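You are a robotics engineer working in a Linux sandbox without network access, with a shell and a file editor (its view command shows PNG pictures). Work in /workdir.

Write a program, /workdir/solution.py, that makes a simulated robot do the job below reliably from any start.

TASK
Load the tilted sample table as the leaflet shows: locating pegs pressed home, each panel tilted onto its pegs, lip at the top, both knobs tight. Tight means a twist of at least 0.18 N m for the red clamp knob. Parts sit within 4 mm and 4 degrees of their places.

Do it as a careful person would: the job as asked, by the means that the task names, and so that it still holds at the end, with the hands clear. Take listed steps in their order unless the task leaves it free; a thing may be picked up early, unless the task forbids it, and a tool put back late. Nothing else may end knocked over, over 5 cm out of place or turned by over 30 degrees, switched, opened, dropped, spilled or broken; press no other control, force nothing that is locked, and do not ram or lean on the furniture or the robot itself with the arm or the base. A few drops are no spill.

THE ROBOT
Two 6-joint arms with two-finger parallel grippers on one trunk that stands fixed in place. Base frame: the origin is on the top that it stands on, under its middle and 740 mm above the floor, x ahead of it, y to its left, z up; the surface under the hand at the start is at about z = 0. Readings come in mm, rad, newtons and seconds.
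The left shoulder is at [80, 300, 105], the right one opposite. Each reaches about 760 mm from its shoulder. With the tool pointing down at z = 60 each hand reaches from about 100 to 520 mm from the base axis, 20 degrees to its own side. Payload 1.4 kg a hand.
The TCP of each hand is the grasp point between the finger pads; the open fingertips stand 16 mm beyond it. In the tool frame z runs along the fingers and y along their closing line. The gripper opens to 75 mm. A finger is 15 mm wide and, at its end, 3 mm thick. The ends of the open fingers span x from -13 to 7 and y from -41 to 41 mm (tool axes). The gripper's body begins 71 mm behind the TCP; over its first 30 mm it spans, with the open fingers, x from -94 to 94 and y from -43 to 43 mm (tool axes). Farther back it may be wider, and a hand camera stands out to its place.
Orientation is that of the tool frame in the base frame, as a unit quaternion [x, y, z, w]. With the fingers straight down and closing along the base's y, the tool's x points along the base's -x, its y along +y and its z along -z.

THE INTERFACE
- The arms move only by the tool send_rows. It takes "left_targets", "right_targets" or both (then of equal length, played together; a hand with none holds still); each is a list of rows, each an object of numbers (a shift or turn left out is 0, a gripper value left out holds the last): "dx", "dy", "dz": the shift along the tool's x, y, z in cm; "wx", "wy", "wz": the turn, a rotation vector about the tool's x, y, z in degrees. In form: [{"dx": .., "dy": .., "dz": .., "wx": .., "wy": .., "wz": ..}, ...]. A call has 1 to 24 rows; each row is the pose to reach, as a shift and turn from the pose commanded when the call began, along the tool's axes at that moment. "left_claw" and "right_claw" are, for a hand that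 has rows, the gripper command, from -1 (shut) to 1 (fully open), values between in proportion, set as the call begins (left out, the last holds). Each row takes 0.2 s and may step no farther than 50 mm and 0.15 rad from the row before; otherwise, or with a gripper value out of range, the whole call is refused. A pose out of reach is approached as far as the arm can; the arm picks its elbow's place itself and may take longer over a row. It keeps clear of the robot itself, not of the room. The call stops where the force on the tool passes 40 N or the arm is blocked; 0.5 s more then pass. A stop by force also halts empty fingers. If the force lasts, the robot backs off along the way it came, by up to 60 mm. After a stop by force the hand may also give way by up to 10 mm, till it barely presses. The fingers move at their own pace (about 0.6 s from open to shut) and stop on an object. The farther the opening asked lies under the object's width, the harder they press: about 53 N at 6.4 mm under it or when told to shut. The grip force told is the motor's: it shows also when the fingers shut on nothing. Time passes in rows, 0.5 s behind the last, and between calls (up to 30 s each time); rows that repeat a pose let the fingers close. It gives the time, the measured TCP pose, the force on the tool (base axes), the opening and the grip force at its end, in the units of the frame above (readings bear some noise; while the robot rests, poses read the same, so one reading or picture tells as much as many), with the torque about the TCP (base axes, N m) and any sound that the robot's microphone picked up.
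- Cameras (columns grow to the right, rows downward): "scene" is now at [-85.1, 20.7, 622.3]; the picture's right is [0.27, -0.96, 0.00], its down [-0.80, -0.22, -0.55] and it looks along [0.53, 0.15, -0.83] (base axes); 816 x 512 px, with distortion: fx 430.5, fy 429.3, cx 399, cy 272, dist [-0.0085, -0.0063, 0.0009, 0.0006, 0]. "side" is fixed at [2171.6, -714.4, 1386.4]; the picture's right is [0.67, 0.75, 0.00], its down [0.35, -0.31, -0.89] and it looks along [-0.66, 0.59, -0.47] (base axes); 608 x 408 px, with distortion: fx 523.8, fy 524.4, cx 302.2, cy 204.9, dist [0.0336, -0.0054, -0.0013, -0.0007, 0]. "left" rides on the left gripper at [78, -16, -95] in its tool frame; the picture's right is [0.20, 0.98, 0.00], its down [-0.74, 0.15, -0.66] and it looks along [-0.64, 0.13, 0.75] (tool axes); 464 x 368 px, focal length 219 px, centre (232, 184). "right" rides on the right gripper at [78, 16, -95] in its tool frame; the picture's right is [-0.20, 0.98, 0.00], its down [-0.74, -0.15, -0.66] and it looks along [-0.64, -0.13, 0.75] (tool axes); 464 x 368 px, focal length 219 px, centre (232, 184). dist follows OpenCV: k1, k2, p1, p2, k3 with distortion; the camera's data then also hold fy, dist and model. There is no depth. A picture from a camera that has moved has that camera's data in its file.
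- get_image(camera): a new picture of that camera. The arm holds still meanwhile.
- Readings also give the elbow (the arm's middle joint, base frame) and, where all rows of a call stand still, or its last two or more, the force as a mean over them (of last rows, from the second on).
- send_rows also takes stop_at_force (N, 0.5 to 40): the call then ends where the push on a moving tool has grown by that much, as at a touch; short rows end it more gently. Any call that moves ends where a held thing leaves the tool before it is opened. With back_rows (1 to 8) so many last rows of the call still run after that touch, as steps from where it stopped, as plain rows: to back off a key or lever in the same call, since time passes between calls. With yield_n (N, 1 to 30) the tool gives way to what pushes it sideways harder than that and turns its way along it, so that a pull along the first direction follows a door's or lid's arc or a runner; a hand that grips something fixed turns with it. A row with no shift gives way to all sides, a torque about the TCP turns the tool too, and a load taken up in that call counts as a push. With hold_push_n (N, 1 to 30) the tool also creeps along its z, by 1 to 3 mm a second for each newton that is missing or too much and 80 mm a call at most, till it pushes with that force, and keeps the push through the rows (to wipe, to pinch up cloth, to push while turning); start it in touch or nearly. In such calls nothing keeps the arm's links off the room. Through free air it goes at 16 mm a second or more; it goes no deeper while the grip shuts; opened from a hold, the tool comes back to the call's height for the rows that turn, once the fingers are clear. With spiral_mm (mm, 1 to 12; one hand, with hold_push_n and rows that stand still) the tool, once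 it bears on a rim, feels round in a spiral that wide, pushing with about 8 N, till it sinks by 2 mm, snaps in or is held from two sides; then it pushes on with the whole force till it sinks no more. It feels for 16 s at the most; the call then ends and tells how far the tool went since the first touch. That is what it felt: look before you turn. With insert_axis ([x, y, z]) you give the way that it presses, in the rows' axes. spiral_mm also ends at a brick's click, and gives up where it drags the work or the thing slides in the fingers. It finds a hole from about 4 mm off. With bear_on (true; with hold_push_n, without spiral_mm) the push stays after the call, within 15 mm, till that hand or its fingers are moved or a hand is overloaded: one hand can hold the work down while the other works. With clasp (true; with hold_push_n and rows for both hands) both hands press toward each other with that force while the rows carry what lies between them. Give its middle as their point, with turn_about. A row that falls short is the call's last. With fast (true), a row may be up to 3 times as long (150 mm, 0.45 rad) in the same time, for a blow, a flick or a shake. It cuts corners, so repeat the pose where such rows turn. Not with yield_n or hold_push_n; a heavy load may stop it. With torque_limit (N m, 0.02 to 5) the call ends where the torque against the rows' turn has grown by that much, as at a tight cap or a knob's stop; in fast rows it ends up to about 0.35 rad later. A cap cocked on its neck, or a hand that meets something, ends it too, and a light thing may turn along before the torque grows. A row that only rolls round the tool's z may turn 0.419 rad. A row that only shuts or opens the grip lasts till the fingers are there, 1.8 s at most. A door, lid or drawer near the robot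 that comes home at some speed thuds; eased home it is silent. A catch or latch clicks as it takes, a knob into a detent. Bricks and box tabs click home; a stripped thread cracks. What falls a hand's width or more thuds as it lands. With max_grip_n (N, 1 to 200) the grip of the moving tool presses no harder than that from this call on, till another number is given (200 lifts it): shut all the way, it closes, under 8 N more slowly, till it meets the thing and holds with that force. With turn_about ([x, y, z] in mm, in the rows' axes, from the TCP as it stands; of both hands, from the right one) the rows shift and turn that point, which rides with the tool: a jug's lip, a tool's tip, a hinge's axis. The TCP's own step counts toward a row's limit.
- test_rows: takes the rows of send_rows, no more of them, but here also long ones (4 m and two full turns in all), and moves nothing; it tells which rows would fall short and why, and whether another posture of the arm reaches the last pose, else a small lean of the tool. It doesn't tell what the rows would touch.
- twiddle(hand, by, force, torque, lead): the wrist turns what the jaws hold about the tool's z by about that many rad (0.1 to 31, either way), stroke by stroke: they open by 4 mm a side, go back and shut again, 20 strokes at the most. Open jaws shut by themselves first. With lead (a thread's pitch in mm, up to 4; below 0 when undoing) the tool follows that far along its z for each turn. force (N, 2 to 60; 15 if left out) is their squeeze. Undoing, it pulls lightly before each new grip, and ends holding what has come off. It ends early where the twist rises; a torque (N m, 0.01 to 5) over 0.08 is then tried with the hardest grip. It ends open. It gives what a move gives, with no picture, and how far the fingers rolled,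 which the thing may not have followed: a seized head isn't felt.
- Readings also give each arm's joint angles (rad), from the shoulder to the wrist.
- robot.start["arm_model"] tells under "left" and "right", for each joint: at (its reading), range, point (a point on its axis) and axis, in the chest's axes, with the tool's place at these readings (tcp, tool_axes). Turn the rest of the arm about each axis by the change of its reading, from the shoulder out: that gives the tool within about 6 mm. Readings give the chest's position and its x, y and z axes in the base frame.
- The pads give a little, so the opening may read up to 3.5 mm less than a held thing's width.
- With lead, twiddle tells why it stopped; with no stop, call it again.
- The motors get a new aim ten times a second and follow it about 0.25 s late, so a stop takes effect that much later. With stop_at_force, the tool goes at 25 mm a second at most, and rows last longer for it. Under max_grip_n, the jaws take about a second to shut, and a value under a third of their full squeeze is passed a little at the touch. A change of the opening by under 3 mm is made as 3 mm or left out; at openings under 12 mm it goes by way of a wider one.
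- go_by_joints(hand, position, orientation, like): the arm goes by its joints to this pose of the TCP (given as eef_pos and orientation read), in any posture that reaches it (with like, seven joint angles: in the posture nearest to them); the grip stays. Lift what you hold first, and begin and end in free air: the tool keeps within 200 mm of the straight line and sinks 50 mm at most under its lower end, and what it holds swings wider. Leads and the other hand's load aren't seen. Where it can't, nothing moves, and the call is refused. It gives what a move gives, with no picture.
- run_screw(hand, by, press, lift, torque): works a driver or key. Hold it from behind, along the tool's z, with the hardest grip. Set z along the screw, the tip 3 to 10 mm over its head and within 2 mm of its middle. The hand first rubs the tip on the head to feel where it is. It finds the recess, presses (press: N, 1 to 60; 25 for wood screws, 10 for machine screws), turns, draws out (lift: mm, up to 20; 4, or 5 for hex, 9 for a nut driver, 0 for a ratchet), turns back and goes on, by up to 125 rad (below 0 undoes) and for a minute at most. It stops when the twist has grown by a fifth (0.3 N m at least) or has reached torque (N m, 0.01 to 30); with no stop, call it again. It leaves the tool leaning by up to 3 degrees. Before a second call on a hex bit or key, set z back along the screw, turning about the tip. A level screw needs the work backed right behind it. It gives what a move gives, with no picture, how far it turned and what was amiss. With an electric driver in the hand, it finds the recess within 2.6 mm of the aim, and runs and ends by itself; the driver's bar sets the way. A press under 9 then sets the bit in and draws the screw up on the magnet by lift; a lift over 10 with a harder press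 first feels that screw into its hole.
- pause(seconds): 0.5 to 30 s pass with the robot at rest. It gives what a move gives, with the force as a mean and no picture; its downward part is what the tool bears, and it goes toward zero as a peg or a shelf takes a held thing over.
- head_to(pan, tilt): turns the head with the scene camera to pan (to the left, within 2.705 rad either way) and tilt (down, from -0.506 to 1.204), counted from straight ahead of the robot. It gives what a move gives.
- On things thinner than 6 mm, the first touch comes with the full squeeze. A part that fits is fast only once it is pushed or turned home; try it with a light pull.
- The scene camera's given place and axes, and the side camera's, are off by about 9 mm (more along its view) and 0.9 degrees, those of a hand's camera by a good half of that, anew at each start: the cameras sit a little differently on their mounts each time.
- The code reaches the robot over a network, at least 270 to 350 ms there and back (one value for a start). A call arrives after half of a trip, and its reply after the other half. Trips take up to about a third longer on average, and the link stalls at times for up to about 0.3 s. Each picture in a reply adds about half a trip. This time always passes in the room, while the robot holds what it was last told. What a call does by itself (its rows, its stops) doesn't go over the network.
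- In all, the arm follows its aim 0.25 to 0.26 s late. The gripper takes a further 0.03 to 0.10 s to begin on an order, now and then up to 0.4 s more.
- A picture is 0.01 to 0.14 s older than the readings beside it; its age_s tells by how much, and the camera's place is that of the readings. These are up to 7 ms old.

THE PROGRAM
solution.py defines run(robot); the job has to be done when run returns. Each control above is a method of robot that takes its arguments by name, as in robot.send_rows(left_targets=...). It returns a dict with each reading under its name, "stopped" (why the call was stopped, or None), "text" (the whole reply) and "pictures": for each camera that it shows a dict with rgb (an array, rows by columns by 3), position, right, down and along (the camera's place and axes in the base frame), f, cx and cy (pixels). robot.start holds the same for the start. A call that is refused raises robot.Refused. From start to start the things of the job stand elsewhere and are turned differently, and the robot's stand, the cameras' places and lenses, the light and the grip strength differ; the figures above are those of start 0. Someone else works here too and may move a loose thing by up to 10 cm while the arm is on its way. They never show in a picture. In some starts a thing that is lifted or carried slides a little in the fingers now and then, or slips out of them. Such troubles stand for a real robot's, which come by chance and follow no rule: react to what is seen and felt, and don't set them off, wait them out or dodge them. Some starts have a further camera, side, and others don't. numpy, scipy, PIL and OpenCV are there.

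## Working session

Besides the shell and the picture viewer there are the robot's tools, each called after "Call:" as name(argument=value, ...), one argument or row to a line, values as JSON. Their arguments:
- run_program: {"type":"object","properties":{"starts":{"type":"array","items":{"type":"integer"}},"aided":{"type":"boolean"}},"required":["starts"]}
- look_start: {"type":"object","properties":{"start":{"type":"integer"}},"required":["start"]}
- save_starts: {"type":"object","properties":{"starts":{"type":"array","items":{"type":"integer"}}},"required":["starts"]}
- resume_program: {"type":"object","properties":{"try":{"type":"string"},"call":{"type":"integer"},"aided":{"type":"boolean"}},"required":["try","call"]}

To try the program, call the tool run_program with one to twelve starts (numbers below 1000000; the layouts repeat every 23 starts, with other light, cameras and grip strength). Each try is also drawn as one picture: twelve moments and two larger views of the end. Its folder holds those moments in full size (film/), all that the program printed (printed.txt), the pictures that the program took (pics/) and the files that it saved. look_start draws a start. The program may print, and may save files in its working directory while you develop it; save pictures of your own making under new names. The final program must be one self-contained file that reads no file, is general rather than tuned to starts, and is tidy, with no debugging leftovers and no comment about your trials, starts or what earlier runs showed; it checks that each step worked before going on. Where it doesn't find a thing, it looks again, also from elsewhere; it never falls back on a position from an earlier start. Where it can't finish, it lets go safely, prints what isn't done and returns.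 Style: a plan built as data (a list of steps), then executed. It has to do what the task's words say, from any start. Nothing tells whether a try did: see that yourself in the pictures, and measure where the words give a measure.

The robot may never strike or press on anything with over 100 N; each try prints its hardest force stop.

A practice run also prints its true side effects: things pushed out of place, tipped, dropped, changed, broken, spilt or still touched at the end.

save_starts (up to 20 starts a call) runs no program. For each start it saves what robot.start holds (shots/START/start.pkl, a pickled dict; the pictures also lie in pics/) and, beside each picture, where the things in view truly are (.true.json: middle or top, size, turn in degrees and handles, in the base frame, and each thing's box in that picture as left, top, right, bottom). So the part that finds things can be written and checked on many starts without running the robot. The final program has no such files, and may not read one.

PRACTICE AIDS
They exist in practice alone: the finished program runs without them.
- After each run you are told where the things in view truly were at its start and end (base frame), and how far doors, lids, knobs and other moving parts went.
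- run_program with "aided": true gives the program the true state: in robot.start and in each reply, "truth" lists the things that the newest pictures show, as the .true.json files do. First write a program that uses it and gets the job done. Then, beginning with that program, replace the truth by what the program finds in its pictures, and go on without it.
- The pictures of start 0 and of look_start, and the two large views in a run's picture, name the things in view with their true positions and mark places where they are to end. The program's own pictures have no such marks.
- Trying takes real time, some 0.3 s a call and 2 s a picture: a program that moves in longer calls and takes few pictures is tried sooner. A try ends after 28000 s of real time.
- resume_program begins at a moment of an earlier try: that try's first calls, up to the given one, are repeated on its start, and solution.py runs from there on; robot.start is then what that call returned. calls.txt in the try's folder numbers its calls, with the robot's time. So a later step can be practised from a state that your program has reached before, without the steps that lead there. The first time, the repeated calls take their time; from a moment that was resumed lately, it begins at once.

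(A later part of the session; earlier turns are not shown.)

View /workdir/v/a.png

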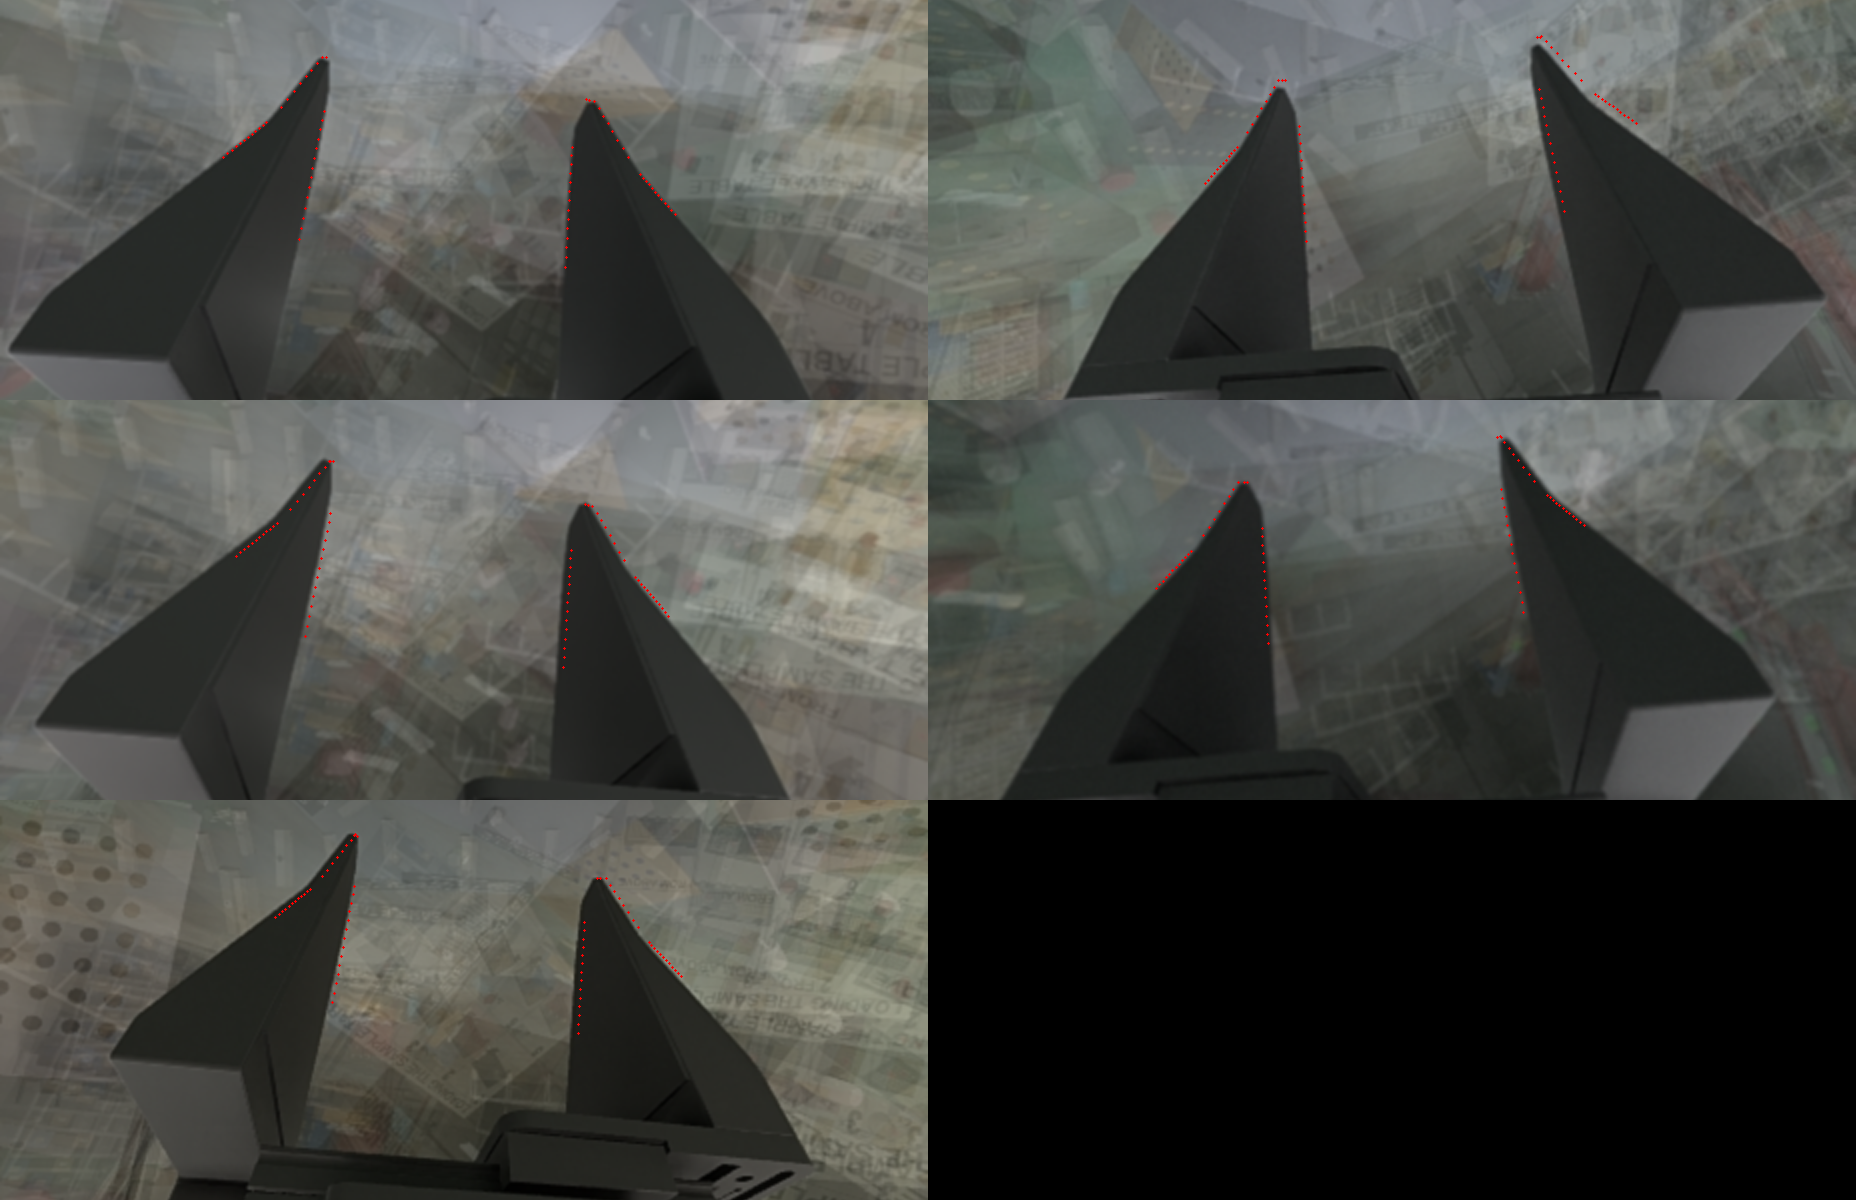

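```bash
cd /workdir && wc -l src/*.py && cat src/a_geometry.py src/b_robot.py
```

```text
  120 src/a_geometry.py
  339 src/b_robot.py
  202 src/c_camera.py
  131 src/d_table.py
  302 src/d_things.py
  190 src/e_cell.py
  311 src/f_hands.py
  337 src/g_jobs.py
   70 src/h_plan.py
 2002 total
"""Load the tilted sample table: six locating pegs, three panels, two clamp knobs.

Lengths are in mm and angles in rad. A pose is a 4 x 4 matrix in the base frame.
The job is the list PLAN at the end of the file; run() works through it.
"""
import itertools
from dataclasses import dataclass, replace

import cv2
import numpy as np
from numpy.linalg import inv, norm
from scipy.optimize import least_squares
from scipy.sparse.csgraph import dijkstra
from scipy.spatial.transform import Rotation

X, Y, Z = 0, 1, 2
DEG = np.pi / 180


class Setback(Exception):
    """A step did not work out; it may be tried again."""


# ---------------------------------------------------------------- geometry

def shift(x=0.0, y=0.0, z=0.0):
    x, y, z = np.broadcast_arrays(x, y, z)
    pose = np.tile(np.eye(4), x.shape + (1, 1))
    pose[..., :3, 3] = np.stack([x, y, z], -1)
    return pose


def turn(axis, angle):
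    pose = np.tile(np.eye(4), np.shape(angle) + (1, 1))
    i, j = (axis + 1) % 3, (axis + 2) % 3
    pose[..., i, i] = pose[..., j, j] = np.cos(angle)
    pose[..., j, i] = np.sin(angle)
    pose[..., i, j] = -np.sin(angle)
    return pose


def frame(rotation, position):
    pose = shift(*position)
    pose[:3, :3] = rotation
    return pose


def from_vector(vector):
    """The pose of a shift and a rotation vector."""
    return frame(cv2.Rodrigues(np.array(vector[3:], float))[0], vector[:3])


def to_vector(pose):
    return np.r_[pose[:3, 3], Rotation.from_matrix(pose[:3, :3]).as_rotvec()]


def carry(pose, points):
    """Points, given in the frame of a pose, in the frame outside it."""
    points = np.asarray(points, float)
    if points.ndim == 1:
        return pose[..., :3, :3] @ points + pose[..., :3, 3]
    return points @ np.swapaxes(pose[..., :3, :3], -1, -2) + pose[..., None, :3, 3]


def place(pose):
    return pose[..., :3, 3]


def unit(vector):
    return vector / (norm(vector, axis=-1, keepdims=True) + 1e-12)


def between(start, end, share):
    """The pose that lies a share of the straight way from start to end."""
    return start @ from_vector(to_vector(inv(start) @ end) * share)


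def pointing(yaw, pitch, roll=0.0):
    """A tool whose fingers lean from straight down by pitch, toward the bearing yaw."""
    return turn(Z, yaw) @ turn(Y, np.pi - pitch) @ turn(Z, roll)


def grid(*ranges):
    """All combinations of the values, as one flat array for each range."""
    return [values.ravel() for values in np.meshgrid(*ranges, indexing='ij')]


def circle(radius, z=0.0, count=24):
    angle = np.arange(count) * 2 * np.pi / count
    return np.c_[radius * np.cos(angle), radius * np.sin(angle), np.full(count, float(z))]


def corners(low, high):
    return np.array(list(itertools.product(*zip(low, high))), float)


def box(pose, low, high):
    """An obstacle: the way into its own frame and its half sizes."""
    low, high = np.array(low, float), np.array(high, float)
    return inv(pose @ shift(*(low + high) / 2)), (high - low) / 2


def box_distance(obstacle, points):
    inward, half = obstacle
    beyond = np.abs(points @ inward[:3, :3].T + inward[:3, 3]) - half
    return norm(np.maximum(beyond, 0), axis=-1) + np.minimum(beyond.max(-1), 0)


def balls(start, end, radius, count):
    return np.c_[np.linspace(start, end, count), np.full(count, radius)]


def ball_gap(several, single):
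    """For each of several sets of balls, the gap to one other set, up to 60 mm."""
    (centres, radii), (theirs, sizes) = several, single
    near = np.all((theirs > centres.min((0, 1)) - 165) & (theirs < centres.max((0, 1)) + 165), -1)
    squares = (centres ** 2).sum(-1)[..., None] + (theirs[near] ** 2).sum(-1) - 2 * centres @ theirs[near].T
    return (np.sqrt(np.abs(squares)) - radii[:, None] - sizes[near]).min((1, 2), initial=60)


# ---------------------------------------------------------------- the arms

SIDE = {'left': -1, 'right': 1}
LOWEST = np.array([-2.583, -1.535, 0.035, -1.535, 0.035, -2.059])
HIGHEST = np.array([3.019, 2.059, 3.054, 1.535, 3.106, 2.059])
SHOULDER = np.array([20.0, 0, 105])
UPPER_ARM = 264.0
FOREARM = np.array([-60.0, 0, 245])
WRIST = 74.0
TOOL = np.array([44.0, 0, 166.3])
FINGERTIP = 16.0
FULL_OPENING = 75.0
STICTION = np.array([4.5, 9, 10, 7.5, 8.5, 7]) / 1000    # how far each joint trails its command
STIFFNESS = np.array([80, 80, 80, 10, 10, 10])          # in N m per rad
# What a joint's reading lacks, in mrad: a fixed part, a part per N m of load, and its play.
USUAL_ERRORS = np.array([[0, 7, -6, 20, 3, 0], [0, 0.55, 0.9, 2.5, 10.5, 0], [-2.6, -0.25, 0.15, -0.2, -0.65, -0.6]]) / 1000
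ERROR_DOUBT = np.array([[12, 7, 10, 42, 32, 45], [0.1, 0.4, 0.9, 2.5, 2.5, 0.1], [0.5, 0.3, 0.3, 0.3, 0.5, 0.4]]) / 1000
# How the arm's foot stands off its nominal place, as a shift and a rotation vector.
USUAL_STAND = np.array([5, -1, -3.5, 0, -0.018, 0])
STAND_DOUBT = np.array([12, 3.5, 2.5, 0.005, 0.006, 1e-4])
JOINT_COST = np.array([1.0, 1.0, 0.8, 0.5, 0.4, 0.3])
ROW_SHIFT, ROW_TURN, ROWS = 36.0, 0.115, 24
ROW_KEYS = ('dx', 'dy', 'dz', 'wx', 'wy', 'wz')
ROOM = 20.0    # clearance on the way from one place to another


def foot(hand):
    return np.array([60.0, -300.0 * SIDE[hand], 0])


def links(hand, joints):
    """The frames of upper arm, forearm, wrist and tool."""
    side, q = SIDE[hand], np.moveaxis(joints, -1, 0)
    upper = shift(*foot(hand)) @ turn(Z, side * q[0]) @ shift(*SHOULDER) @ turn(Y, q[1])
    fore = upper @ shift(z=UPPER_ARM) @ turn(Y, q[2])
    wrist = fore @ shift(*FOREARM) @ turn(Y, q[3])
    tool = (wrist @ shift(z=WRIST) @ turn(X, side * (q[4] - np.pi / 2))
            @ turn(Z, side * q[5]) @ shift(*TOOL))
    return upper, fore, wrist, tool


def tool_pose(hand, joints):
    return links(hand, joints)[3]


def solve_joints(hand, pose):
    """The joint angles for a tool pose, elbow up; NaN where it lies too far."""
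    side = SIDE[hand]
    x, y, z = np.moveaxis(carry(pose, -TOOL) - foot(hand), -1, 0)
    bearing = np.arctan2(y, x)
    local = turn(Z, -bearing) @ pose
    pitch = np.arctan2(local[..., 0, 2], local[..., 2, 2]) % (2 * np.pi)
    out = np.hypot(x, y) - SHOULDER[X] - WRIST * np.sin(pitch)
    up = z - SHOULDER[Z] - WRIST * np.cos(pitch)
    fore = norm(FOREARM)
    cosine = (out ** 2 + up ** 2 - UPPER_ARM ** 2 - fore ** 2) / (2 * UPPER_ARM * fore)
    bend = np.arccos(np.where(np.abs(cosine) <= 1, cosine, np.nan))
    lift = np.arctan2(out, up) - np.arctan2(fore * np.sin(bend), UPPER_ARM + fore * np.cos(bend))
    elbow = bend + np.arctan2(-FOREARM[X], FOREARM[Z])
    return np.stack([side * bearing, lift, elbow, pitch - lift - elbow,
                     np.pi / 2 - side * np.arcsin(np.clip(local[..., 1, 2], -1, 1)),
                     side * np.arctan2(local[..., 1, 0], local[..., 1, 1])], -1)


def weight_torque(hand, joints):
    """Roughly what the arm's own weight asks of each joint, in N m."""
    upper, fore, wrist, tool = links(hand, joints)
    masses = [(1.5, carry(upper, [0, 0, UPPER_ARM / 2])), (1.0, carry(fore, FOREARM / 2)),
              (0.9, carry(wrist, [-25, 0, WRIST])), (0.8, carry(tool, [-40, 0, -85]))]
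    hinges = [(place(link), link[..., :3, Y]) for link in (upper, fore, wrist)]
    hinges.append((carry(wrist, [0, 0, WRIST]), SIDE[hand] * wrist[..., :3, X]))
    torque = np.zeros(np.shape(joints))
    for k, (point, axis) in enumerate(hinges):
        for mass, centre in masses[k:]:
            lever = centre - point
            torque[..., k + 1] += mass * 9.81e-3 * (lever[..., X] * axis[..., Y] - lever[..., Y] * axis[..., X])
    return torque


def row_lengths(poses):
    """The steps from each pose to the next, counted in rows."""
    turns = Rotation.from_matrix((inv(poses[:-1]) @ poses[1:])[:, :3, :3]).magnitude()
    return np.maximum(norm(np.diff(place(poses), axis=0), axis=-1) / ROW_SHIFT, turns / ROW_TURN)


def finger_balls(opening):
    """Balls (x, y, z, radius) that fill the fingers, in the tool frame."""
    parts = []
    for side, (back, count) in itertools.product((-1, 1), ((1.5, 3), (8, 3), (16, 4), (26, 4), (38, 5), (52, 5))):
        radius = 1.5 + 0.17 * back
        y, z = side * (opening / 2 + radius), FINGERTIP - back
        parts.append(balls([6 - radius, y, z], [-6 - back + 1.4 * radius, y, z], radius, count))
    return np.vstack(parts)


def body_balls(hand):
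    """Balls that fill the gripper's body and its camera."""
    parts = [balls([-74, side * 24, -80], [-13, side * 24, -80], 21, 3) for side in (-1, 1)]
    parts += [balls([-86, side * 38, -57], [-2, side * 38, -57], 9, 5) for side in (-1, 1)]
    parts.append(balls([-44, 0, -120], [-44, 0, -165], 35, 2))
    parts.append(balls([20, 8 * SIDE[hand], -112], [55, 12 * SIDE[hand], -110], 13, 2))
    return np.vstack(parts + [[86, 16 * SIDE[hand], -105, 22]])


LINK_BALLS = (balls([0, 0, 0], [0, 0, UPPER_ARM], 52, 5),
              balls([-60, 0, 0], [-60, 0, 220], 42, 5),
              np.array([[0, 0, 0, 42], [-55, 0, WRIST, 44], [0, 0, WRIST, 40]], float))


class Arm:
    """One arm: where it truly is, what it would touch, and how to move it."""

    def __init__(self, cell, hand):
        self.cell, self.hand = cell, hand
        self.aim = self.read_joints()     # the joint command that stands
        self.heading = np.zeros(6)        # the way each joint went last
        self.errors = USUAL_ERRORS
        self.stand = USUAL_STAND
        self.told_mount = inv(self.read_pose()) @ camera_pose(cell.reading['pictures'][hand])
        self.mount = self.told_mount
        self.sightings = []
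        self.held = None                  # a thing, with its pose in the tool frame
        self.mishaps = []                 # the tool poses of grasps that did not work out

    def read(self, name):
        return self.cell.reading[f'{self.hand}_{name}']

    def read_pose(self):
        return frame(Rotation.from_quat(self.read('orientation')).as_matrix(), self.read('eef_pos'))

    def read_joints(self):
        return np.delete(self.read('joint angles'), 2)

    def width(self):
        return float(self.read('gripper_width'))

    def leeway(self, joints):
        """How far postures are from the joints' limits, a stretched elbow, a folded wrist and a wrist over the foot."""
        told = joints - self.errors[0]
        low = np.maximum(LOWEST, [-2.2, -1.2, 0.55, -9, 0.35, -9])
        high = np.minimum(HIGHEST, [2.2, 9, 2.85, 9, 2.8, 9])
        pitches = np.cumsum(told[..., 1:4], -1) + [0, np.arctan2(FOREARM[X], FOREARM[Z]), 0]
        out = SHOULDER[X] + np.sin(pitches) @ [UPPER_ARM, norm(FOREARM), WRIST]
        return np.nan_to_num(np.minimum(np.minimum(told - low, high - told).min(-1), (out - 60) / 200), nan=-1.0)

    def slack(self):
        return np.clip(self.aim - self.read_joints(), -STICTION, STICTION)

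    def misreading(self, joints, heading):
        offset, give, play = self.errors
        return offset + give * weight_torque(self.hand, joints) + play * heading

    def joints(self):
        return self.read_joints() + self.misreading(self.read_joints(), self.heading)

    def base(self):
        return shift(*foot(self.hand)) @ from_vector(self.stand) @ shift(*-foot(self.hand))

    def pose(self, joints=None):
        return self.base() @ tool_pose(self.hand, self.joints() if joints is None else joints)

    def solve(self, pose):
        return solve_joints(self.hand, inv(self.base()) @ pose)

    def shape(self, joints, opening=None, snug=0.0, bare=False):
        """The centres and radii of the balls that fill the arm, from the shoulder out.

        Fingers and load, whose places are known best, count as thinner by snug.
        """
        tip = [finger_balls(self.width() if opening is None else opening)]
        tip += [self.held.balls()] if self.held and not bare else []
        groups = LINK_BALLS + (np.vstack([body_balls(self.hand), np.vstack(tip) - [0, 0, 0, snug]]),)
        centres = [carry(self.base() @ link, group[:, :3]) for link, group in zip(links(self.hand, joints), groups)]
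        return np.concatenate(centres, -2), np.concatenate([group[:, 3] for group in groups])

    def clearance(self, joints, ignore=(), **outfit):
        """For each posture, the gap to the nearest obstacle, up to 60 mm."""
        centres, radii = self.shape(np.atleast_2d(joints), **outfit)
        upper, outer = len(LINK_BALLS[0]), sum(map(len, LINK_BALLS[:2]))
        gap = np.minimum((centres[..., Z] - radii).min(-1), 60)
        middle, sweep = centres.mean(0), norm(np.ptp(centres, axis=0), axis=-1)
        for name, obstacle in self.cell.obstacles():
            if name not in ignore and name != self.hand:
                near = box_distance(obstacle, middle) < 60 + radii + sweep
                if near.any():
                    gap = np.minimum(gap, (box_distance(obstacle, centres[:, near]) - radii[near]).min(-1))
        own = np.concatenate([centres[:, :upper], np.tile(foot(self.hand) + [0, 0, 45], (len(centres), 1, 1))], 1)
        apart = norm(centres[:, outer:, None] - own[:, None], axis=-1) - radii[outer:, None] - 55
        gap = np.minimum(gap, apart.min((1, 2)))
        other = self.cell.other(self)
        if other not in ignore:
            gap = np.minimum(gap, ball_gap((centres, radii), other.shape(other.joints())))
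        return gap

    def route(self, goal, opening=None):
        """Postures that lead clear of everything from here to the goal."""
        ends = np.array([self.joints(), goal])
        end_gaps = self.clearance(ends, opening=opening)

        def is_free(a, b):
            way = np.linspace(a, b, 3 + int(norm((b - a) * JOINT_COST) / 0.025))
            near_ends = end_gaps - 1.5 + 40 * norm((way[:, None] - ends) * JOINT_COST, axis=-1)
            return np.all(self.clearance(way, opening=opening) >= np.minimum(near_ends.min(1), ROOM))

        if is_free(*ends):
            return [goal]
        raised = self.solve(np.array([move for pose in self.pose(ends) for far in (30, 70, 120)
                                      for move in (shift(z=far) @ pose, pose @ shift(z=-far))]))
        for spread in (0.15, 0.3, 0.6):
            share = self.cell.chance.uniform(size=(70, 1))
            drawn = (ends[0] + share * (ends[1] - ends[0]) + spread * np.array([0, -1, 0, 0, 0, 0])
                     + spread * self.cell.chance.normal(size=(70, 6)))
            nodes = np.vstack([raised, drawn])
            nodes = nodes[self.leeway(nodes) > 0.03]
            nodes = np.vstack([ends, nodes[self.clearance(nodes, opening=opening) > min(ROOM, end_gaps.min() + 10)]])
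            length = norm((nodes[:, None] - nodes) * JOINT_COST, axis=-1) + 0.1
            checked = set()
            for _ in range(150):
                before = dijkstra(length, indices=0, return_predecessors=True)[1]
                if before[1] < 0:
                    break
                chain = [1]
                while chain[0] != 0:
                    chain.insert(0, before[chain[0]])
                for edge in zip(chain, chain[1:]):
                    if edge not in checked and not is_free(*nodes[list(edge)]):
                        length[edge] = length[edge[::-1]] = 0
                        break
                    checked.add(edge)
                else:
                    return list(nodes[chain[1:]])
        raise Setback(f'no free way for the {self.hand} arm')

    def send(self, aims, opening=None, heading=None, learn=0.25, **options):
        """One call whose rows are the given joint commands, with more between where they lie far apart."""
        aims = np.clip(aims, LOWEST + 0.01, HIGHEST - 0.01)
        way = np.array([self.aim, *aims])
        if np.isnan(way).any():
            raise Setback(f'out of reach for the {self.hand} arm')
        parts = np.ceil(row_lengths(tool_pose(self.hand, way)) / (3.5 if options.get('fast') else 1.2) + 1e-9).astype(int)
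        way = np.vstack([np.linspace(a, b, count + 1)[1:] for a, b, count in zip(way, way[1:], parts)])
        steps = np.array([to_vector(pose) for pose in inv(tool_pose(self.hand, self.aim)) @ tool_pose(self.hand, way)])
        rows = [dict(zip(ROW_KEYS, step.tolist())) for step in steps / [10, 10, 10, DEG, DEG, DEG]]
        if opening is not None:
            options[f'{self.hand}_claw'] = float(np.clip(2 * opening / FULL_OPENING - 1, -1, 1))
        before = self.read_joints()
        reply = self.cell.call('send_rows', **{f'{self.hand}_targets': rows}, **options)
        if 'out of reach' in reply['text']:
            reply['stopped'] = reply['stopped'] or 'out of reach'
        after = self.read_joints()
        moved = np.abs(after - before) > 0.0015
        self.heading = np.where(moved, np.sign(after - before) if heading is None else heading, self.heading)
        lead = aims[-1] - after
        usual = np.where(moved, self.heading * STICTION, np.clip(lead, -STICTION, STICTION))
        self.aim = after if reply['stopped'] else aims[-1] + learn * np.clip(usual - lead, -0.012, 0.012)
        return reply

    def follow(self, postures, opening=None, pace=1.0, **options):
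        """Move through true postures, easing in and out and leading each joint by its stiction."""
        way = np.array([self.joints()] + list(postures))
        way = np.vstack([way[:1]] + [np.linspace(a, b, 13)[1:] for a, b in zip(way, way[1:])])
        effort = np.maximum(row_lengths(self.pose(way)), np.abs(np.diff(way, axis=0)).max(-1) / 0.2)
        along = np.r_[0, np.cumsum(effort / pace + 1e-9)]
        calls = int(along[-1] / (ROWS - 4)) + 1
        count = int(np.ceil(along[-1] / calls)) + 2
        speed = np.minimum(np.minimum(np.arange(1, count + 1), np.arange(count, 0, -1)) / 3, 1)
        last = way[0]
        for call in range(calls):
            aims, heading, slack = [], self.heading, self.slack()
            for at in (call + np.cumsum(speed) / speed.sum()) * along[-1] / calls:
                posture = np.array([np.interp(at, along, column) for column in way.T])
                slack = np.clip(slack + 12 * (posture - last), -STICTION, STICTION)
                heading = np.where(np.abs(slack) >= STICTION, np.sign(slack), heading)
                aims.append(posture - self.misreading(posture, heading) + slack)
                last = posture
            reply = self.send(aims, opening, heading, **options)
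            if reply['stopped']:
                break
        return reply

    def must(self, reply):
        if reply['stopped']:
            raise Setback(f"the {self.hand} arm was stopped: {reply['stopped']}")

    def go(self, goal, opening=None):
        """Move by a free route to a pose or posture."""
        goal = self.solve(goal) if np.ndim(goal) == 2 else goal
        if self.leeway(goal) < 0:
            raise Setback(f'out of reach for the {self.hand} arm')
        self.must(self.follow(self.route(goal, max(self.width(), opening or 0)), opening))

    def line(self, goal, opening=None, pace=0.5, **options):
        """Move the tool straight to a pose."""
        start = self.pose()
        step = to_vector(inv(start) @ goal)
        count = 1 + int(norm(step[:3]) / 10 + norm(step[3:]) / 0.1)
        postures = self.solve(np.array([between(start, goal, k / count) for k in range(1, count + 1)]))
        if self.leeway(postures[-1]) < -0.03 or np.isnan(postures).any():
            raise Setback(f'out of reach for the {self.hand} arm')
        return self.follow(postures, opening, pace, **options)

    def settle(self, goal, within=1.3, tries=3, depth=1.0, about=np.eye(4), lever=30):
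        """Correct what the soft joints leave of the way to a pose in free air.

        A joint that has to turn back jumps a little, so as few as possible are moved.
        """
        weights, goal = np.array([1, 1, depth, lever, lever, lever]), goal @ about
        for _ in range(tries):
            back = inv(self.pose() @ about)
            miss = weights * to_vector(back @ goal)
            nudged = back @ self.pose(self.joints() + 1e-4 * np.eye(6)) @ about
            slopes = np.array([weights * to_vector(pose) for pose in nudged]).T / 1e-4
            choices = []
            for used in itertools.product((0, 1), repeat=6):
                part = slopes * used
                step = np.linalg.solve(part.T @ part + 400 * np.eye(6), part.T @ miss)
                jump = np.where(step * self.heading < 0, 0.003, 0.0012) * norm(part, axis=0)
                choices.append((norm(np.r_[miss - slopes @ step, jump]), step))
            left, step = min(choices, key=lambda choice: choice[0])
            if norm(miss) < max(within, 1.15 * left):
                break
            heading = np.where(step != 0, np.sign(step), self.heading)
            step -= self.errors[2] * (heading - self.heading)
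            lead = np.maximum(0.65 * STICTION, np.minimum(heading * (self.aim - self.read_joints()), 1.5 * STICTION))
            aim = np.where(step != 0, self.read_joints() + step + heading * lead, self.aim)
            self.must(self.send([(self.aim + aim) / 2, aim], heading=heading, learn=0))
        return norm(weights * to_vector(inv(self.pose() @ about) @ goal))

    def strain(self, forces, point):
        """The joint offsets at which the soft joints bear with forces on a point of the tool."""
        nudged = carry(self.pose(self.joints() + 1e-4 * np.eye(6)), point)
        return 10 * np.asarray(forces) @ (nudged - carry(self.pose(), point)).T / STIFFNESS

    def grip(self, opening, force=200):
        """Open or shut the fingers on the spot; gives their width."""
        self.send([self.aim] * 3, opening, learn=0, max_grip_n=force)
        return self.width()
```

```bash
cd /workdir && cat src/c_camera.py src/d_table.py
```

```text
# ---------------------------------------------------------------- the hand cameras

MOUNT_DOUBT = np.array([4.5, 4.5, 4.5, 0.007, 0.007, 0.007])


def camera_pose(picture):
    u, _, v = np.linalg.svd(np.c_[picture['right'], picture['down'], picture['along']])
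    return frame(u @ v, picture['position'])


def finger_outline(side, opening):
    """Points around one finger, in the tool frame."""
    profile = [(6, 16, 3), (-6, 16, 3), (6, -45, 25), (-55, -35, 20), (-92, -50, 25), (6, -60, 27)]
    return np.array([(x, side * (opening / 2 + out), z) for x, z, thick in profile for out in (0, thick)])


@dataclass
class Edges:
    """Points on the outlines of a thing, each with the way its edge runs.

    Seen from the camera the thing lies to the left of that way. The contrast is
    1 where it is darker than what lies beside it, -1 where brighter, 0 where unknown.
    """
    points: np.ndarray
    runs: np.ndarray
    contrast: np.ndarray

    @staticmethod
    def join(parts):
        return Edges(*(np.concatenate([getattr(part, name) for part in parts])
                       for name in ('points', 'runs', 'contrast')))

    @staticmethod
    def line(start, end, count, contrast=0):
        start, end = np.asarray(start, float), np.asarray(end, float)
        share = 0.08 + 0.84 * (np.arange(count)[:, None] + 0.5) / count
        return Edges(start + share * (end - start), np.tile(unit(end - start), (count, 1)), np.full(count, contrast))

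    @staticmethod
    def rings(centres, radius, count, contrast=0):
        rim = circle(1, count=count)
        points = (np.asarray(centres, float)[:, None] + radius * rim).reshape(-1, 3)
        return Edges(points, np.tile(np.cross([0, 0, 1], rim), (len(centres), 1)), np.full(len(points), contrast))

    def only(self, keep):
        return Edges(self.points[keep], self.runs[keep], self.contrast[keep])


@dataclass
class Fit:
    """A pose found from edges, how well they fix it, and how many of them agree."""
    pose: np.ndarray
    information: np.ndarray
    agreeing: int
    share: float
    support: float = 0.0    # the agreeing edges, counted by their strength


class View:
    """One picture of a hand camera."""

    def __init__(self, arm):
        picture = arm.cell.robot.get_image(camera=arm.hand)['pictures'][arm.hand]
        self.arm, self.heading, self.opening = arm, arm.heading, arm.width()
        self.rgb = cv2.GaussianBlur(np.asarray(picture['rgb'], np.float32), (0, 0), 0.6)
        self.focal, self.centre = picture['f'], np.array([picture['cx'], picture['cy']])
        self.read = solve_joints(arm.hand, camera_pose(picture) @ inv(arm.told_mount))
        self.free = np.ones(self.rgb.shape[:2], np.uint8)
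        for side in (-1, 1):
            self.cover(carry(self.tool(), finger_outline(side, self.opening)), 6 if arm.sightings else 20)
        self.cover(carry(self.tool(), corners([-94, -60, -72], [9, 60, -58])), 6)

    def tool(self):
        return self.arm.pose(self.read + self.arm.misreading(self.read, self.heading))

    def camera(self):
        return self.tool() @ self.arm.mount

    def flatten(self, seen):
        return seen[..., :2] / np.maximum(seen[..., 2:], 1) * self.focal + self.centre

    def project(self, points):
        return self.flatten(carry(inv(self.camera()), points))

    def rays(self, pixels):
        pixels = (np.asarray(pixels, float) - self.centre) / self.focal
        return np.concatenate([pixels, np.ones_like(pixels[..., :1])], -1) @ self.camera()[:3, :3].T

    def on_level(self, pixels, height):
        """Where the rays through pixels meet a level plane."""
        eye, rays = place(self.camera()), self.rays(pixels)
        return eye + rays * (height - eye[Z]) / np.minimum(rays[..., Z:], -1e-3)

    def silhouette(self, points, margin=0):
        """The mask of the convex body around points."""
        seen = carry(inv(self.camera()), points)
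        mask = np.zeros(self.free.shape, np.uint8)
        if (seen[:, Z] > 5).sum() > 2:
            hull = cv2.convexHull(np.round(self.flatten(seen[seen[:, Z] > 5])).astype(np.int32))
            cv2.fillConvexPoly(mask, hull, 1)
            if margin:
                cv2.polylines(mask, [hull], True, 1, 2 * margin)
        return mask

    def cover(self, points, margin=3):
        self.free = self.free & (1 - self.silhouette(points, margin))

    def hide(self, thing, outer):
        """Leave out what a thing fills, whose pose is given in an outer frame."""
        for part in BOXES[thing.kind]:
            self.cover(carry(outer @ thing.pose, corners(*part)), 2)

    def sample(self, image, pixels):
        return cv2.remap(image, pixels[..., 0].astype(np.float32), pixels[..., 1].astype(np.float32),
                         cv2.INTER_LINEAR, borderMode=cv2.BORDER_REPLICATE)

    def shows(self, pixels, free=None):
        free = self.free if free is None else free
        inside = np.all((pixels > 3) & (pixels < np.array(free.shape[::-1]) - 4), -1)
        column, row = np.moveaxis(np.where(inside[..., None], pixels, 0).astype(int), -1, 0)
        return inside & (free[row, column] > 0)

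    def seek_edges(self, image, pixels, normals, contrast, reach):
        """Along each normal, the offset of the likeliest edge and its strength."""
        steps = np.arange(-reach - 1.5, reach + 1.6, 0.5)
        profile = np.atleast_3d(self.sample(image, pixels[:, None] + normals[:, None] * steps[:, None]))
        slope = (profile[:, 4:] + profile[:, 3:-1] - profile[:, 1:-3] - profile[:, :-4]) / 3
        steps, grey = steps[2:-2], slope.mean(-1)
        any_change = np.sqrt((slope ** 2).mean(-1) + 2 * ((slope - grey[..., None]) ** 2).mean(-1))
        strength = np.where(contrast[:, None] == 0, any_change, grey * contrast[:, None])
        peak = (strength[:, 1:-1] >= strength[:, 2:]) & (strength[:, 1:-1] >= strength[:, :-2])
        merit = np.sqrt(np.maximum(strength, 0)) * np.exp(-0.5 * (steps / reach) ** 2)
        best, each = np.argmax(merit[:, 1:-1] * peak, 1) + 1, np.arange(len(pixels))
        before, at, after = (strength[each, best + k] for k in (-1, 0, 1))
        offset = steps[best] + 0.5 * np.clip(0.5 * (before - after) / np.minimum(before - 2 * at + after, -1e-3), -0.5, 0.5)
        return offset, np.where(peak[each, best - 1], at, 0)

    def fit(self, edges_of, pose, doubt, reaches=(6, 4, 3, 2, 2), image=None, free=None):
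        """Move a pose, as far as its doubt allows, till the thing's edges lie on those in the picture."""
        image = self.rgb if image is None else image
        camera = self.camera()
        first = seen = inv(camera) @ pose
        prior = np.diag(1 / np.asarray(doubt, float) ** 2)
        for reach in reaches:
            edges = edges_of(place(inv(seen)))
            points = carry(seen, edges.points)
            edges = edges.only((points[:, Z] > 20) & self.shows(self.flatten(points), free))
            if len(edges.points) < 6:
                return Fit(pose, np.zeros((6, 6)), 0, 0.0)
            pixels = self.flatten(carry(seen, edges.points))
            runs = unit(self.flatten(carry(seen, edges.points + 0.1 * edges.runs)) - pixels)
            normals = np.c_[-runs[:, 1], runs[:, 0]]
            offset, strength = self.seek_edges(image, pixels, normals, edges.contrast, reach)
            found = pixels + normals * offset[:, None]
            for _ in range(4):
                points = carry(seen, edges.points)
                misfit = ((found - self.flatten(points)) * normals).sum(-1)
                slope = np.c_[normals, -(normals * points[:, :2]).sum(-1) / points[:, Z]] * self.focal / points[:, Z:]
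                slope = slope @ seen[:3, :3]
                slope = np.c_[slope, np.cross(edges.points, slope)]
                weight = (strength > 3) * np.clip(strength / 15, 0, 1) / (1 + (misfit / (0.25 * reach)) ** 2)
                information = slope.T @ (slope * weight[:, None])
                pull = slope.T @ (weight * misfit) - prior @ to_vector(inv(first) @ seen)
                seen = seen @ from_vector(np.linalg.solve(information + prior, pull))
        agree = (strength > 3) & (np.abs(misfit) < 1)
        return Fit(camera @ seen, information, int(agree.sum()), float(agree.mean()),
                   float((np.clip(strength / 12, 0, 1) / (1 + (misfit / 0.6) ** 2)).sum()))


def viewpoint(arm, points, distance, toward, roll=None, aside=(0.0, 0.0), gap=30):
    """A free posture from which the camera sees the points, about along a direction."""
    points = np.atleast_2d(points)
    yaw, pitch, rolls, far = grid(np.arange(-180, 180, 15) * DEG, np.arange(0, 75, 7) * DEG,
                                  np.arange(-180, 180, 15) * DEG, distance * np.array([0.85, 1, 1.15]))
    tools = pointing(yaw, pitch, rolls)
    cameras = tools @ arm.mount
    sight = cameras[:, :3, :3] @ unit(np.array([aside[0], aside[1] - 0.45, 1]))
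    astray = np.arccos(np.clip(sight @ unit(np.asarray(toward, float)), -1, 1))
    tools[:, :3, 3] = points.mean(0) - sight * far[:, None] - place(cameras)
    joints = arm.solve(tools)
    seen = carry(inv(tools @ arm.mount), points)
    across, down = np.moveaxis(seen[..., :2] / np.maximum(seen[..., 2:], 1), -1, 0)
    shown = (np.abs(across) < 0.97) & (down > -0.78) & (down < np.maximum(-0.15, 0.8 * np.abs(across) - 0.45))
    cost = (4 * astray + 3 * np.abs(np.log(far / distance)) - 5 * shown.mean(-1) + 0.3 * np.abs(joints[:, 4] - np.pi / 2)
            + 0.15 * norm((joints - arm.joints()) * JOINT_COST, axis=-1) + 0.03 / np.maximum(arm.leeway(joints), 0.05))
    if roll is not None:
        cost += 1.2 * np.abs(joints[:, 5] - roll)
    return first_free(arm, joints, cost, gap)


def first_free(arm, joints, cost, gap, **options):
    """The cheapest of the postures that is within reach and keeps the gap."""
    order = np.flatnonzero(arm.leeway(joints) > 0.05)
    order = order[np.argsort(cost[order])]
    for start in range(0, min(len(order), 1200), 40):
        batch = joints[order[start:start + 40]]
        free = arm.clearance(batch, **options) >= gap
        if free.any():
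            return batch[free.argmax()]
    raise Setback(f'no free posture for the {arm.hand} arm')


# ---------------------------------------------------------------- the sample table
# Its frame lies on the plate, in the middle of the row of holes: x runs along the row
# to the robot's right, y up the slope, z out of the plate.

TILT = 47.3 * DEG
ROW_HEIGHT = 63.0
SLOT_PITCH = 126.0
HOLES = np.array([-156.8, -94.9, -31, 31, 94.9, 156.8])
HOLE_RADIUS = 3.85
RAILS = SLOT_PITCH * np.array([-1.5, -0.5, 0.5, 1.5])
RAIL_SPANS = ((17.7, 60.2), (119.8, 158.0))
RAIL_FOOT, RAIL_TOP, RAIL_HEIGHT = 5.5, 3.9, 5.5
PLATE = np.array([[-196.4, -18.1], [196.4, 176.2]])
STUDS = np.array([[-SLOT_PITCH / 2, 90], [SLOT_PITCH / 2, 90]])
STUD_RADIUS, STUD = 4.0, 10.0


def table_pose(x, y, yaw):
    return shift(x, y, ROW_HEIGHT) @ turn(Z, yaw - np.pi / 2) @ turn(X, TILT)


def table_edges(eye):
    parts = [Edges.rings(np.c_[HOLES, 0 * HOLES, 0 * HOLES], HOLE_RADIUS, 12, 1)]
    (left, low), (right, high) = PLATE
    outline = [(left, low, 0), (right, low, 0), (right, high, 0), (left, high, 0)]
    parts += [Edges.line(outline[k], outline[(k + 1) % 4], count) for k, count in enumerate((40, 16, 30, 16))]
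    for x, (low, high) in itertools.product(RAILS, RAIL_SPANS):
        base, top = (np.array([(x - half, low, z), (x + half, low, z), (x + half, high, z), (x - half, high, z)])
                     for half, z in ((RAIL_FOOT, 0), (RAIL_TOP, RAIL_HEIGHT)))
        for k, count in enumerate((2, 6, 2, 6)):
            following = (k + 1) % 4
            flank_shows = np.cross(base[following] - base[k], top[k] - base[k]) @ (eye - base[k]) > 0
            rim = base if flank_shows and count == 6 else top
            parts.append(Edges.line(rim[k], rim[following], count, -1))
    return Edges.join(parts)


def table_marks():
    """The holes, then the middles of the rails."""
    return np.array([(x, 0, 0) for x in HOLES] + [(x, np.mean(span), 0) for x in RAILS for span in RAIL_SPANS])


def spot_table(view, guess, reach):
    """A rough pose of the bare table, from the pattern of its dark holes and bright rails."""
    cell = 1.5
    xs, ys = np.arange(-410 - reach[0], 410 + reach[0], cell), np.arange(-70 - reach[1], 240 + reach[1], cell)
    pixels = view.project(carry(guess, np.dstack([*np.meshgrid(xs, ys), np.ones((len(ys), len(xs)))])))
    shown = view.shows(pixels)
    grey = cv2.GaussianBlur(np.log(view.sample(view.rgb.mean(-1), pixels) + 12), (0, 0), 1)
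    closed = [cv2.morphologyEx(grey, cv2.MORPH_CLOSE, np.ones(shape)) for shape in ((1, 11), (11, 1))]
    holes = np.clip((np.minimum(*closed) - grey) / 0.5, 0, 1)
    rails = np.clip(cv2.blur(cv2.morphologyEx(grey, cv2.MORPH_TOPHAT, np.ones((1, 15))), (3, 17)) / 0.3, 0, 1)
    holes, rails = (cv2.GaussianBlur(cv2.dilate(marks * shown, np.ones((5, 5))), (0, 0), 1.5) for marks in (holes, rails))
    bare = cv2.blur(-(is_bench(view.sample(view.rgb, pixels)) & shown).astype(np.float32), (9, 9))
    points = table_marks()
    marks = [(rails if y else holes, x, y) for x, y, _ in points]
    against = [(bare, x, y) for x in np.linspace(-170, 170, 5) for y in (10, 90)]
    against += [(-0.5 * rails, side * 2.5 * SLOT_PITCH, np.mean(span)) for side in (-1, 1) for span in RAIL_SPANS]
    columns, rows = (int(2 * span / cell) - 4 for span in reach)
    best = (-np.inf, None)
    sizes = 1 + np.linspace(-1, 1, 11) * (0.05 + reach[1] / 600)
    for angle, size, taller in zip(*grid(np.arange(-9, 9.1, 1.5) * DEG, sizes, [0.92, 0.96, 1, 1.04, 1.08])):
        warp, score = turn(Z, angle)[:2, :2] @ np.diag([size, size * taller]), 0
        for image, x, y in marks + against:
            column, row = np.round((warp @ [x, y] - reach - [xs[0], ys[0]]) / cell).astype(int)
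            score = score + image[row:row + rows, column:column + columns]
        row, column = np.unravel_index(score.argmax(), score.shape)
        if score[row, column] > best[0]:
            best = (score[row, column], warp, np.array([column, row]) * cell - reach)
    found = view.project(carry(guess, np.c_[points[:, :2] @ best[1].T + best[2], points[:, 2]]))
    inward = inv(view.camera()) @ guess @ shift(*best[2])
    step = least_squares(lambda step: np.r_[(view.flatten(carry(inward @ from_vector(step), points)) - found).ravel(),
                                            step[:3] / 50, step[3:] / 0.05],
                         np.zeros(6), x_scale=[1, 1, 1, 0.005, 0.005, 0.005]).x
    return view.camera() @ inward @ from_vector(step)


def is_bench(rgb):
    red, green, blue = np.moveaxis(rgb + 4, -1, 0)
    return (green ** 2 > 1.27 * red * blue) & (green > 1.08 * red) & (green > blue)


@dataclass
class Sighting:
    """The table as a camera saw it, with the readings of the moment."""
    read: np.ndarray
    heading: np.ndarray
    seen: np.ndarray
    weights: np.ndarray

    @staticmethod
    def of(view, fit):
        seen = inv(view.camera()) @ fit.pose
        scatter = inv(fit.information / 3 + np.diag([1e-4] * 3 + [1] * 3))
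        lever = np.eye(6)
        lever[:3, 3:] = np.cross(np.eye(3), place(inv(seen)))
        scatter += lever @ np.diag([0.25] * 3 + [0.0012] * 3) ** 2 @ lever.T
        return Sighting(view.read, view.heading, seen, np.linalg.cholesky(inv(scatter)).T)


def calibrate(cell, afresh=False):
    """Fit the table's place and the errors of the arms and their cameras to all sightings; gives the misfits."""
    arms = [arm for arm in cell.arms if arm.sightings]
    scale = np.r_[ERROR_DOUBT.ravel(), STAND_DOUBT, MOUNT_DOUBT]

    def adopt(values):
        cell.table_place = values[:3] * [100, 100, 0.1]
        for arm, own in zip(arms, values[3:].reshape(len(arms), -1) * scale):
            arm.errors = USUAL_ERRORS + own[:18].reshape(3, 6)
            arm.stand = USUAL_STAND + own[18:24]
            arm.mount = arm.told_mount @ from_vector(own[24:])

    def misfits(arm):
        read, heading, seen, weights = (np.array([getattr(each, name) for each in arm.sightings])
                                        for name in ('read', 'heading', 'seen', 'weights'))
        off = inv(arm.pose(read + arm.misreading(read, heading)) @ arm.mount @ seen) @ cell.table()
        off = np.c_[place(off), Rotation.from_matrix(off[:, :3, :3]).as_rotvec()]
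        return np.einsum('nij,nj->ni', weights, off)

    def residuals(values):
        adopt(values)
        tamed = [off / (1 + (off ** 2).sum(-1, keepdims=True) / 60) ** 0.4 for off in map(misfits, arms)]
        return np.r_[np.concatenate(tamed).ravel(), values[3:], values[2]]

    present = np.concatenate([np.r_[(arm.errors - USUAL_ERRORS).ravel(), arm.stand - USUAL_STAND,
                                    to_vector(inv(arm.told_mount) @ arm.mount)] / scale for arm in arms])
    starts = [np.r_[cell.table_place / [100, 100, 0.1], share * present] for share in ((1, 0) if afresh else (1,))]
    adopt(min((least_squares(residuals, start, max_nfev=25) for start in starts), key=lambda result: result.cost).x)
    return {arm: norm(misfits(arm), axis=-1) for arm in arms}
```

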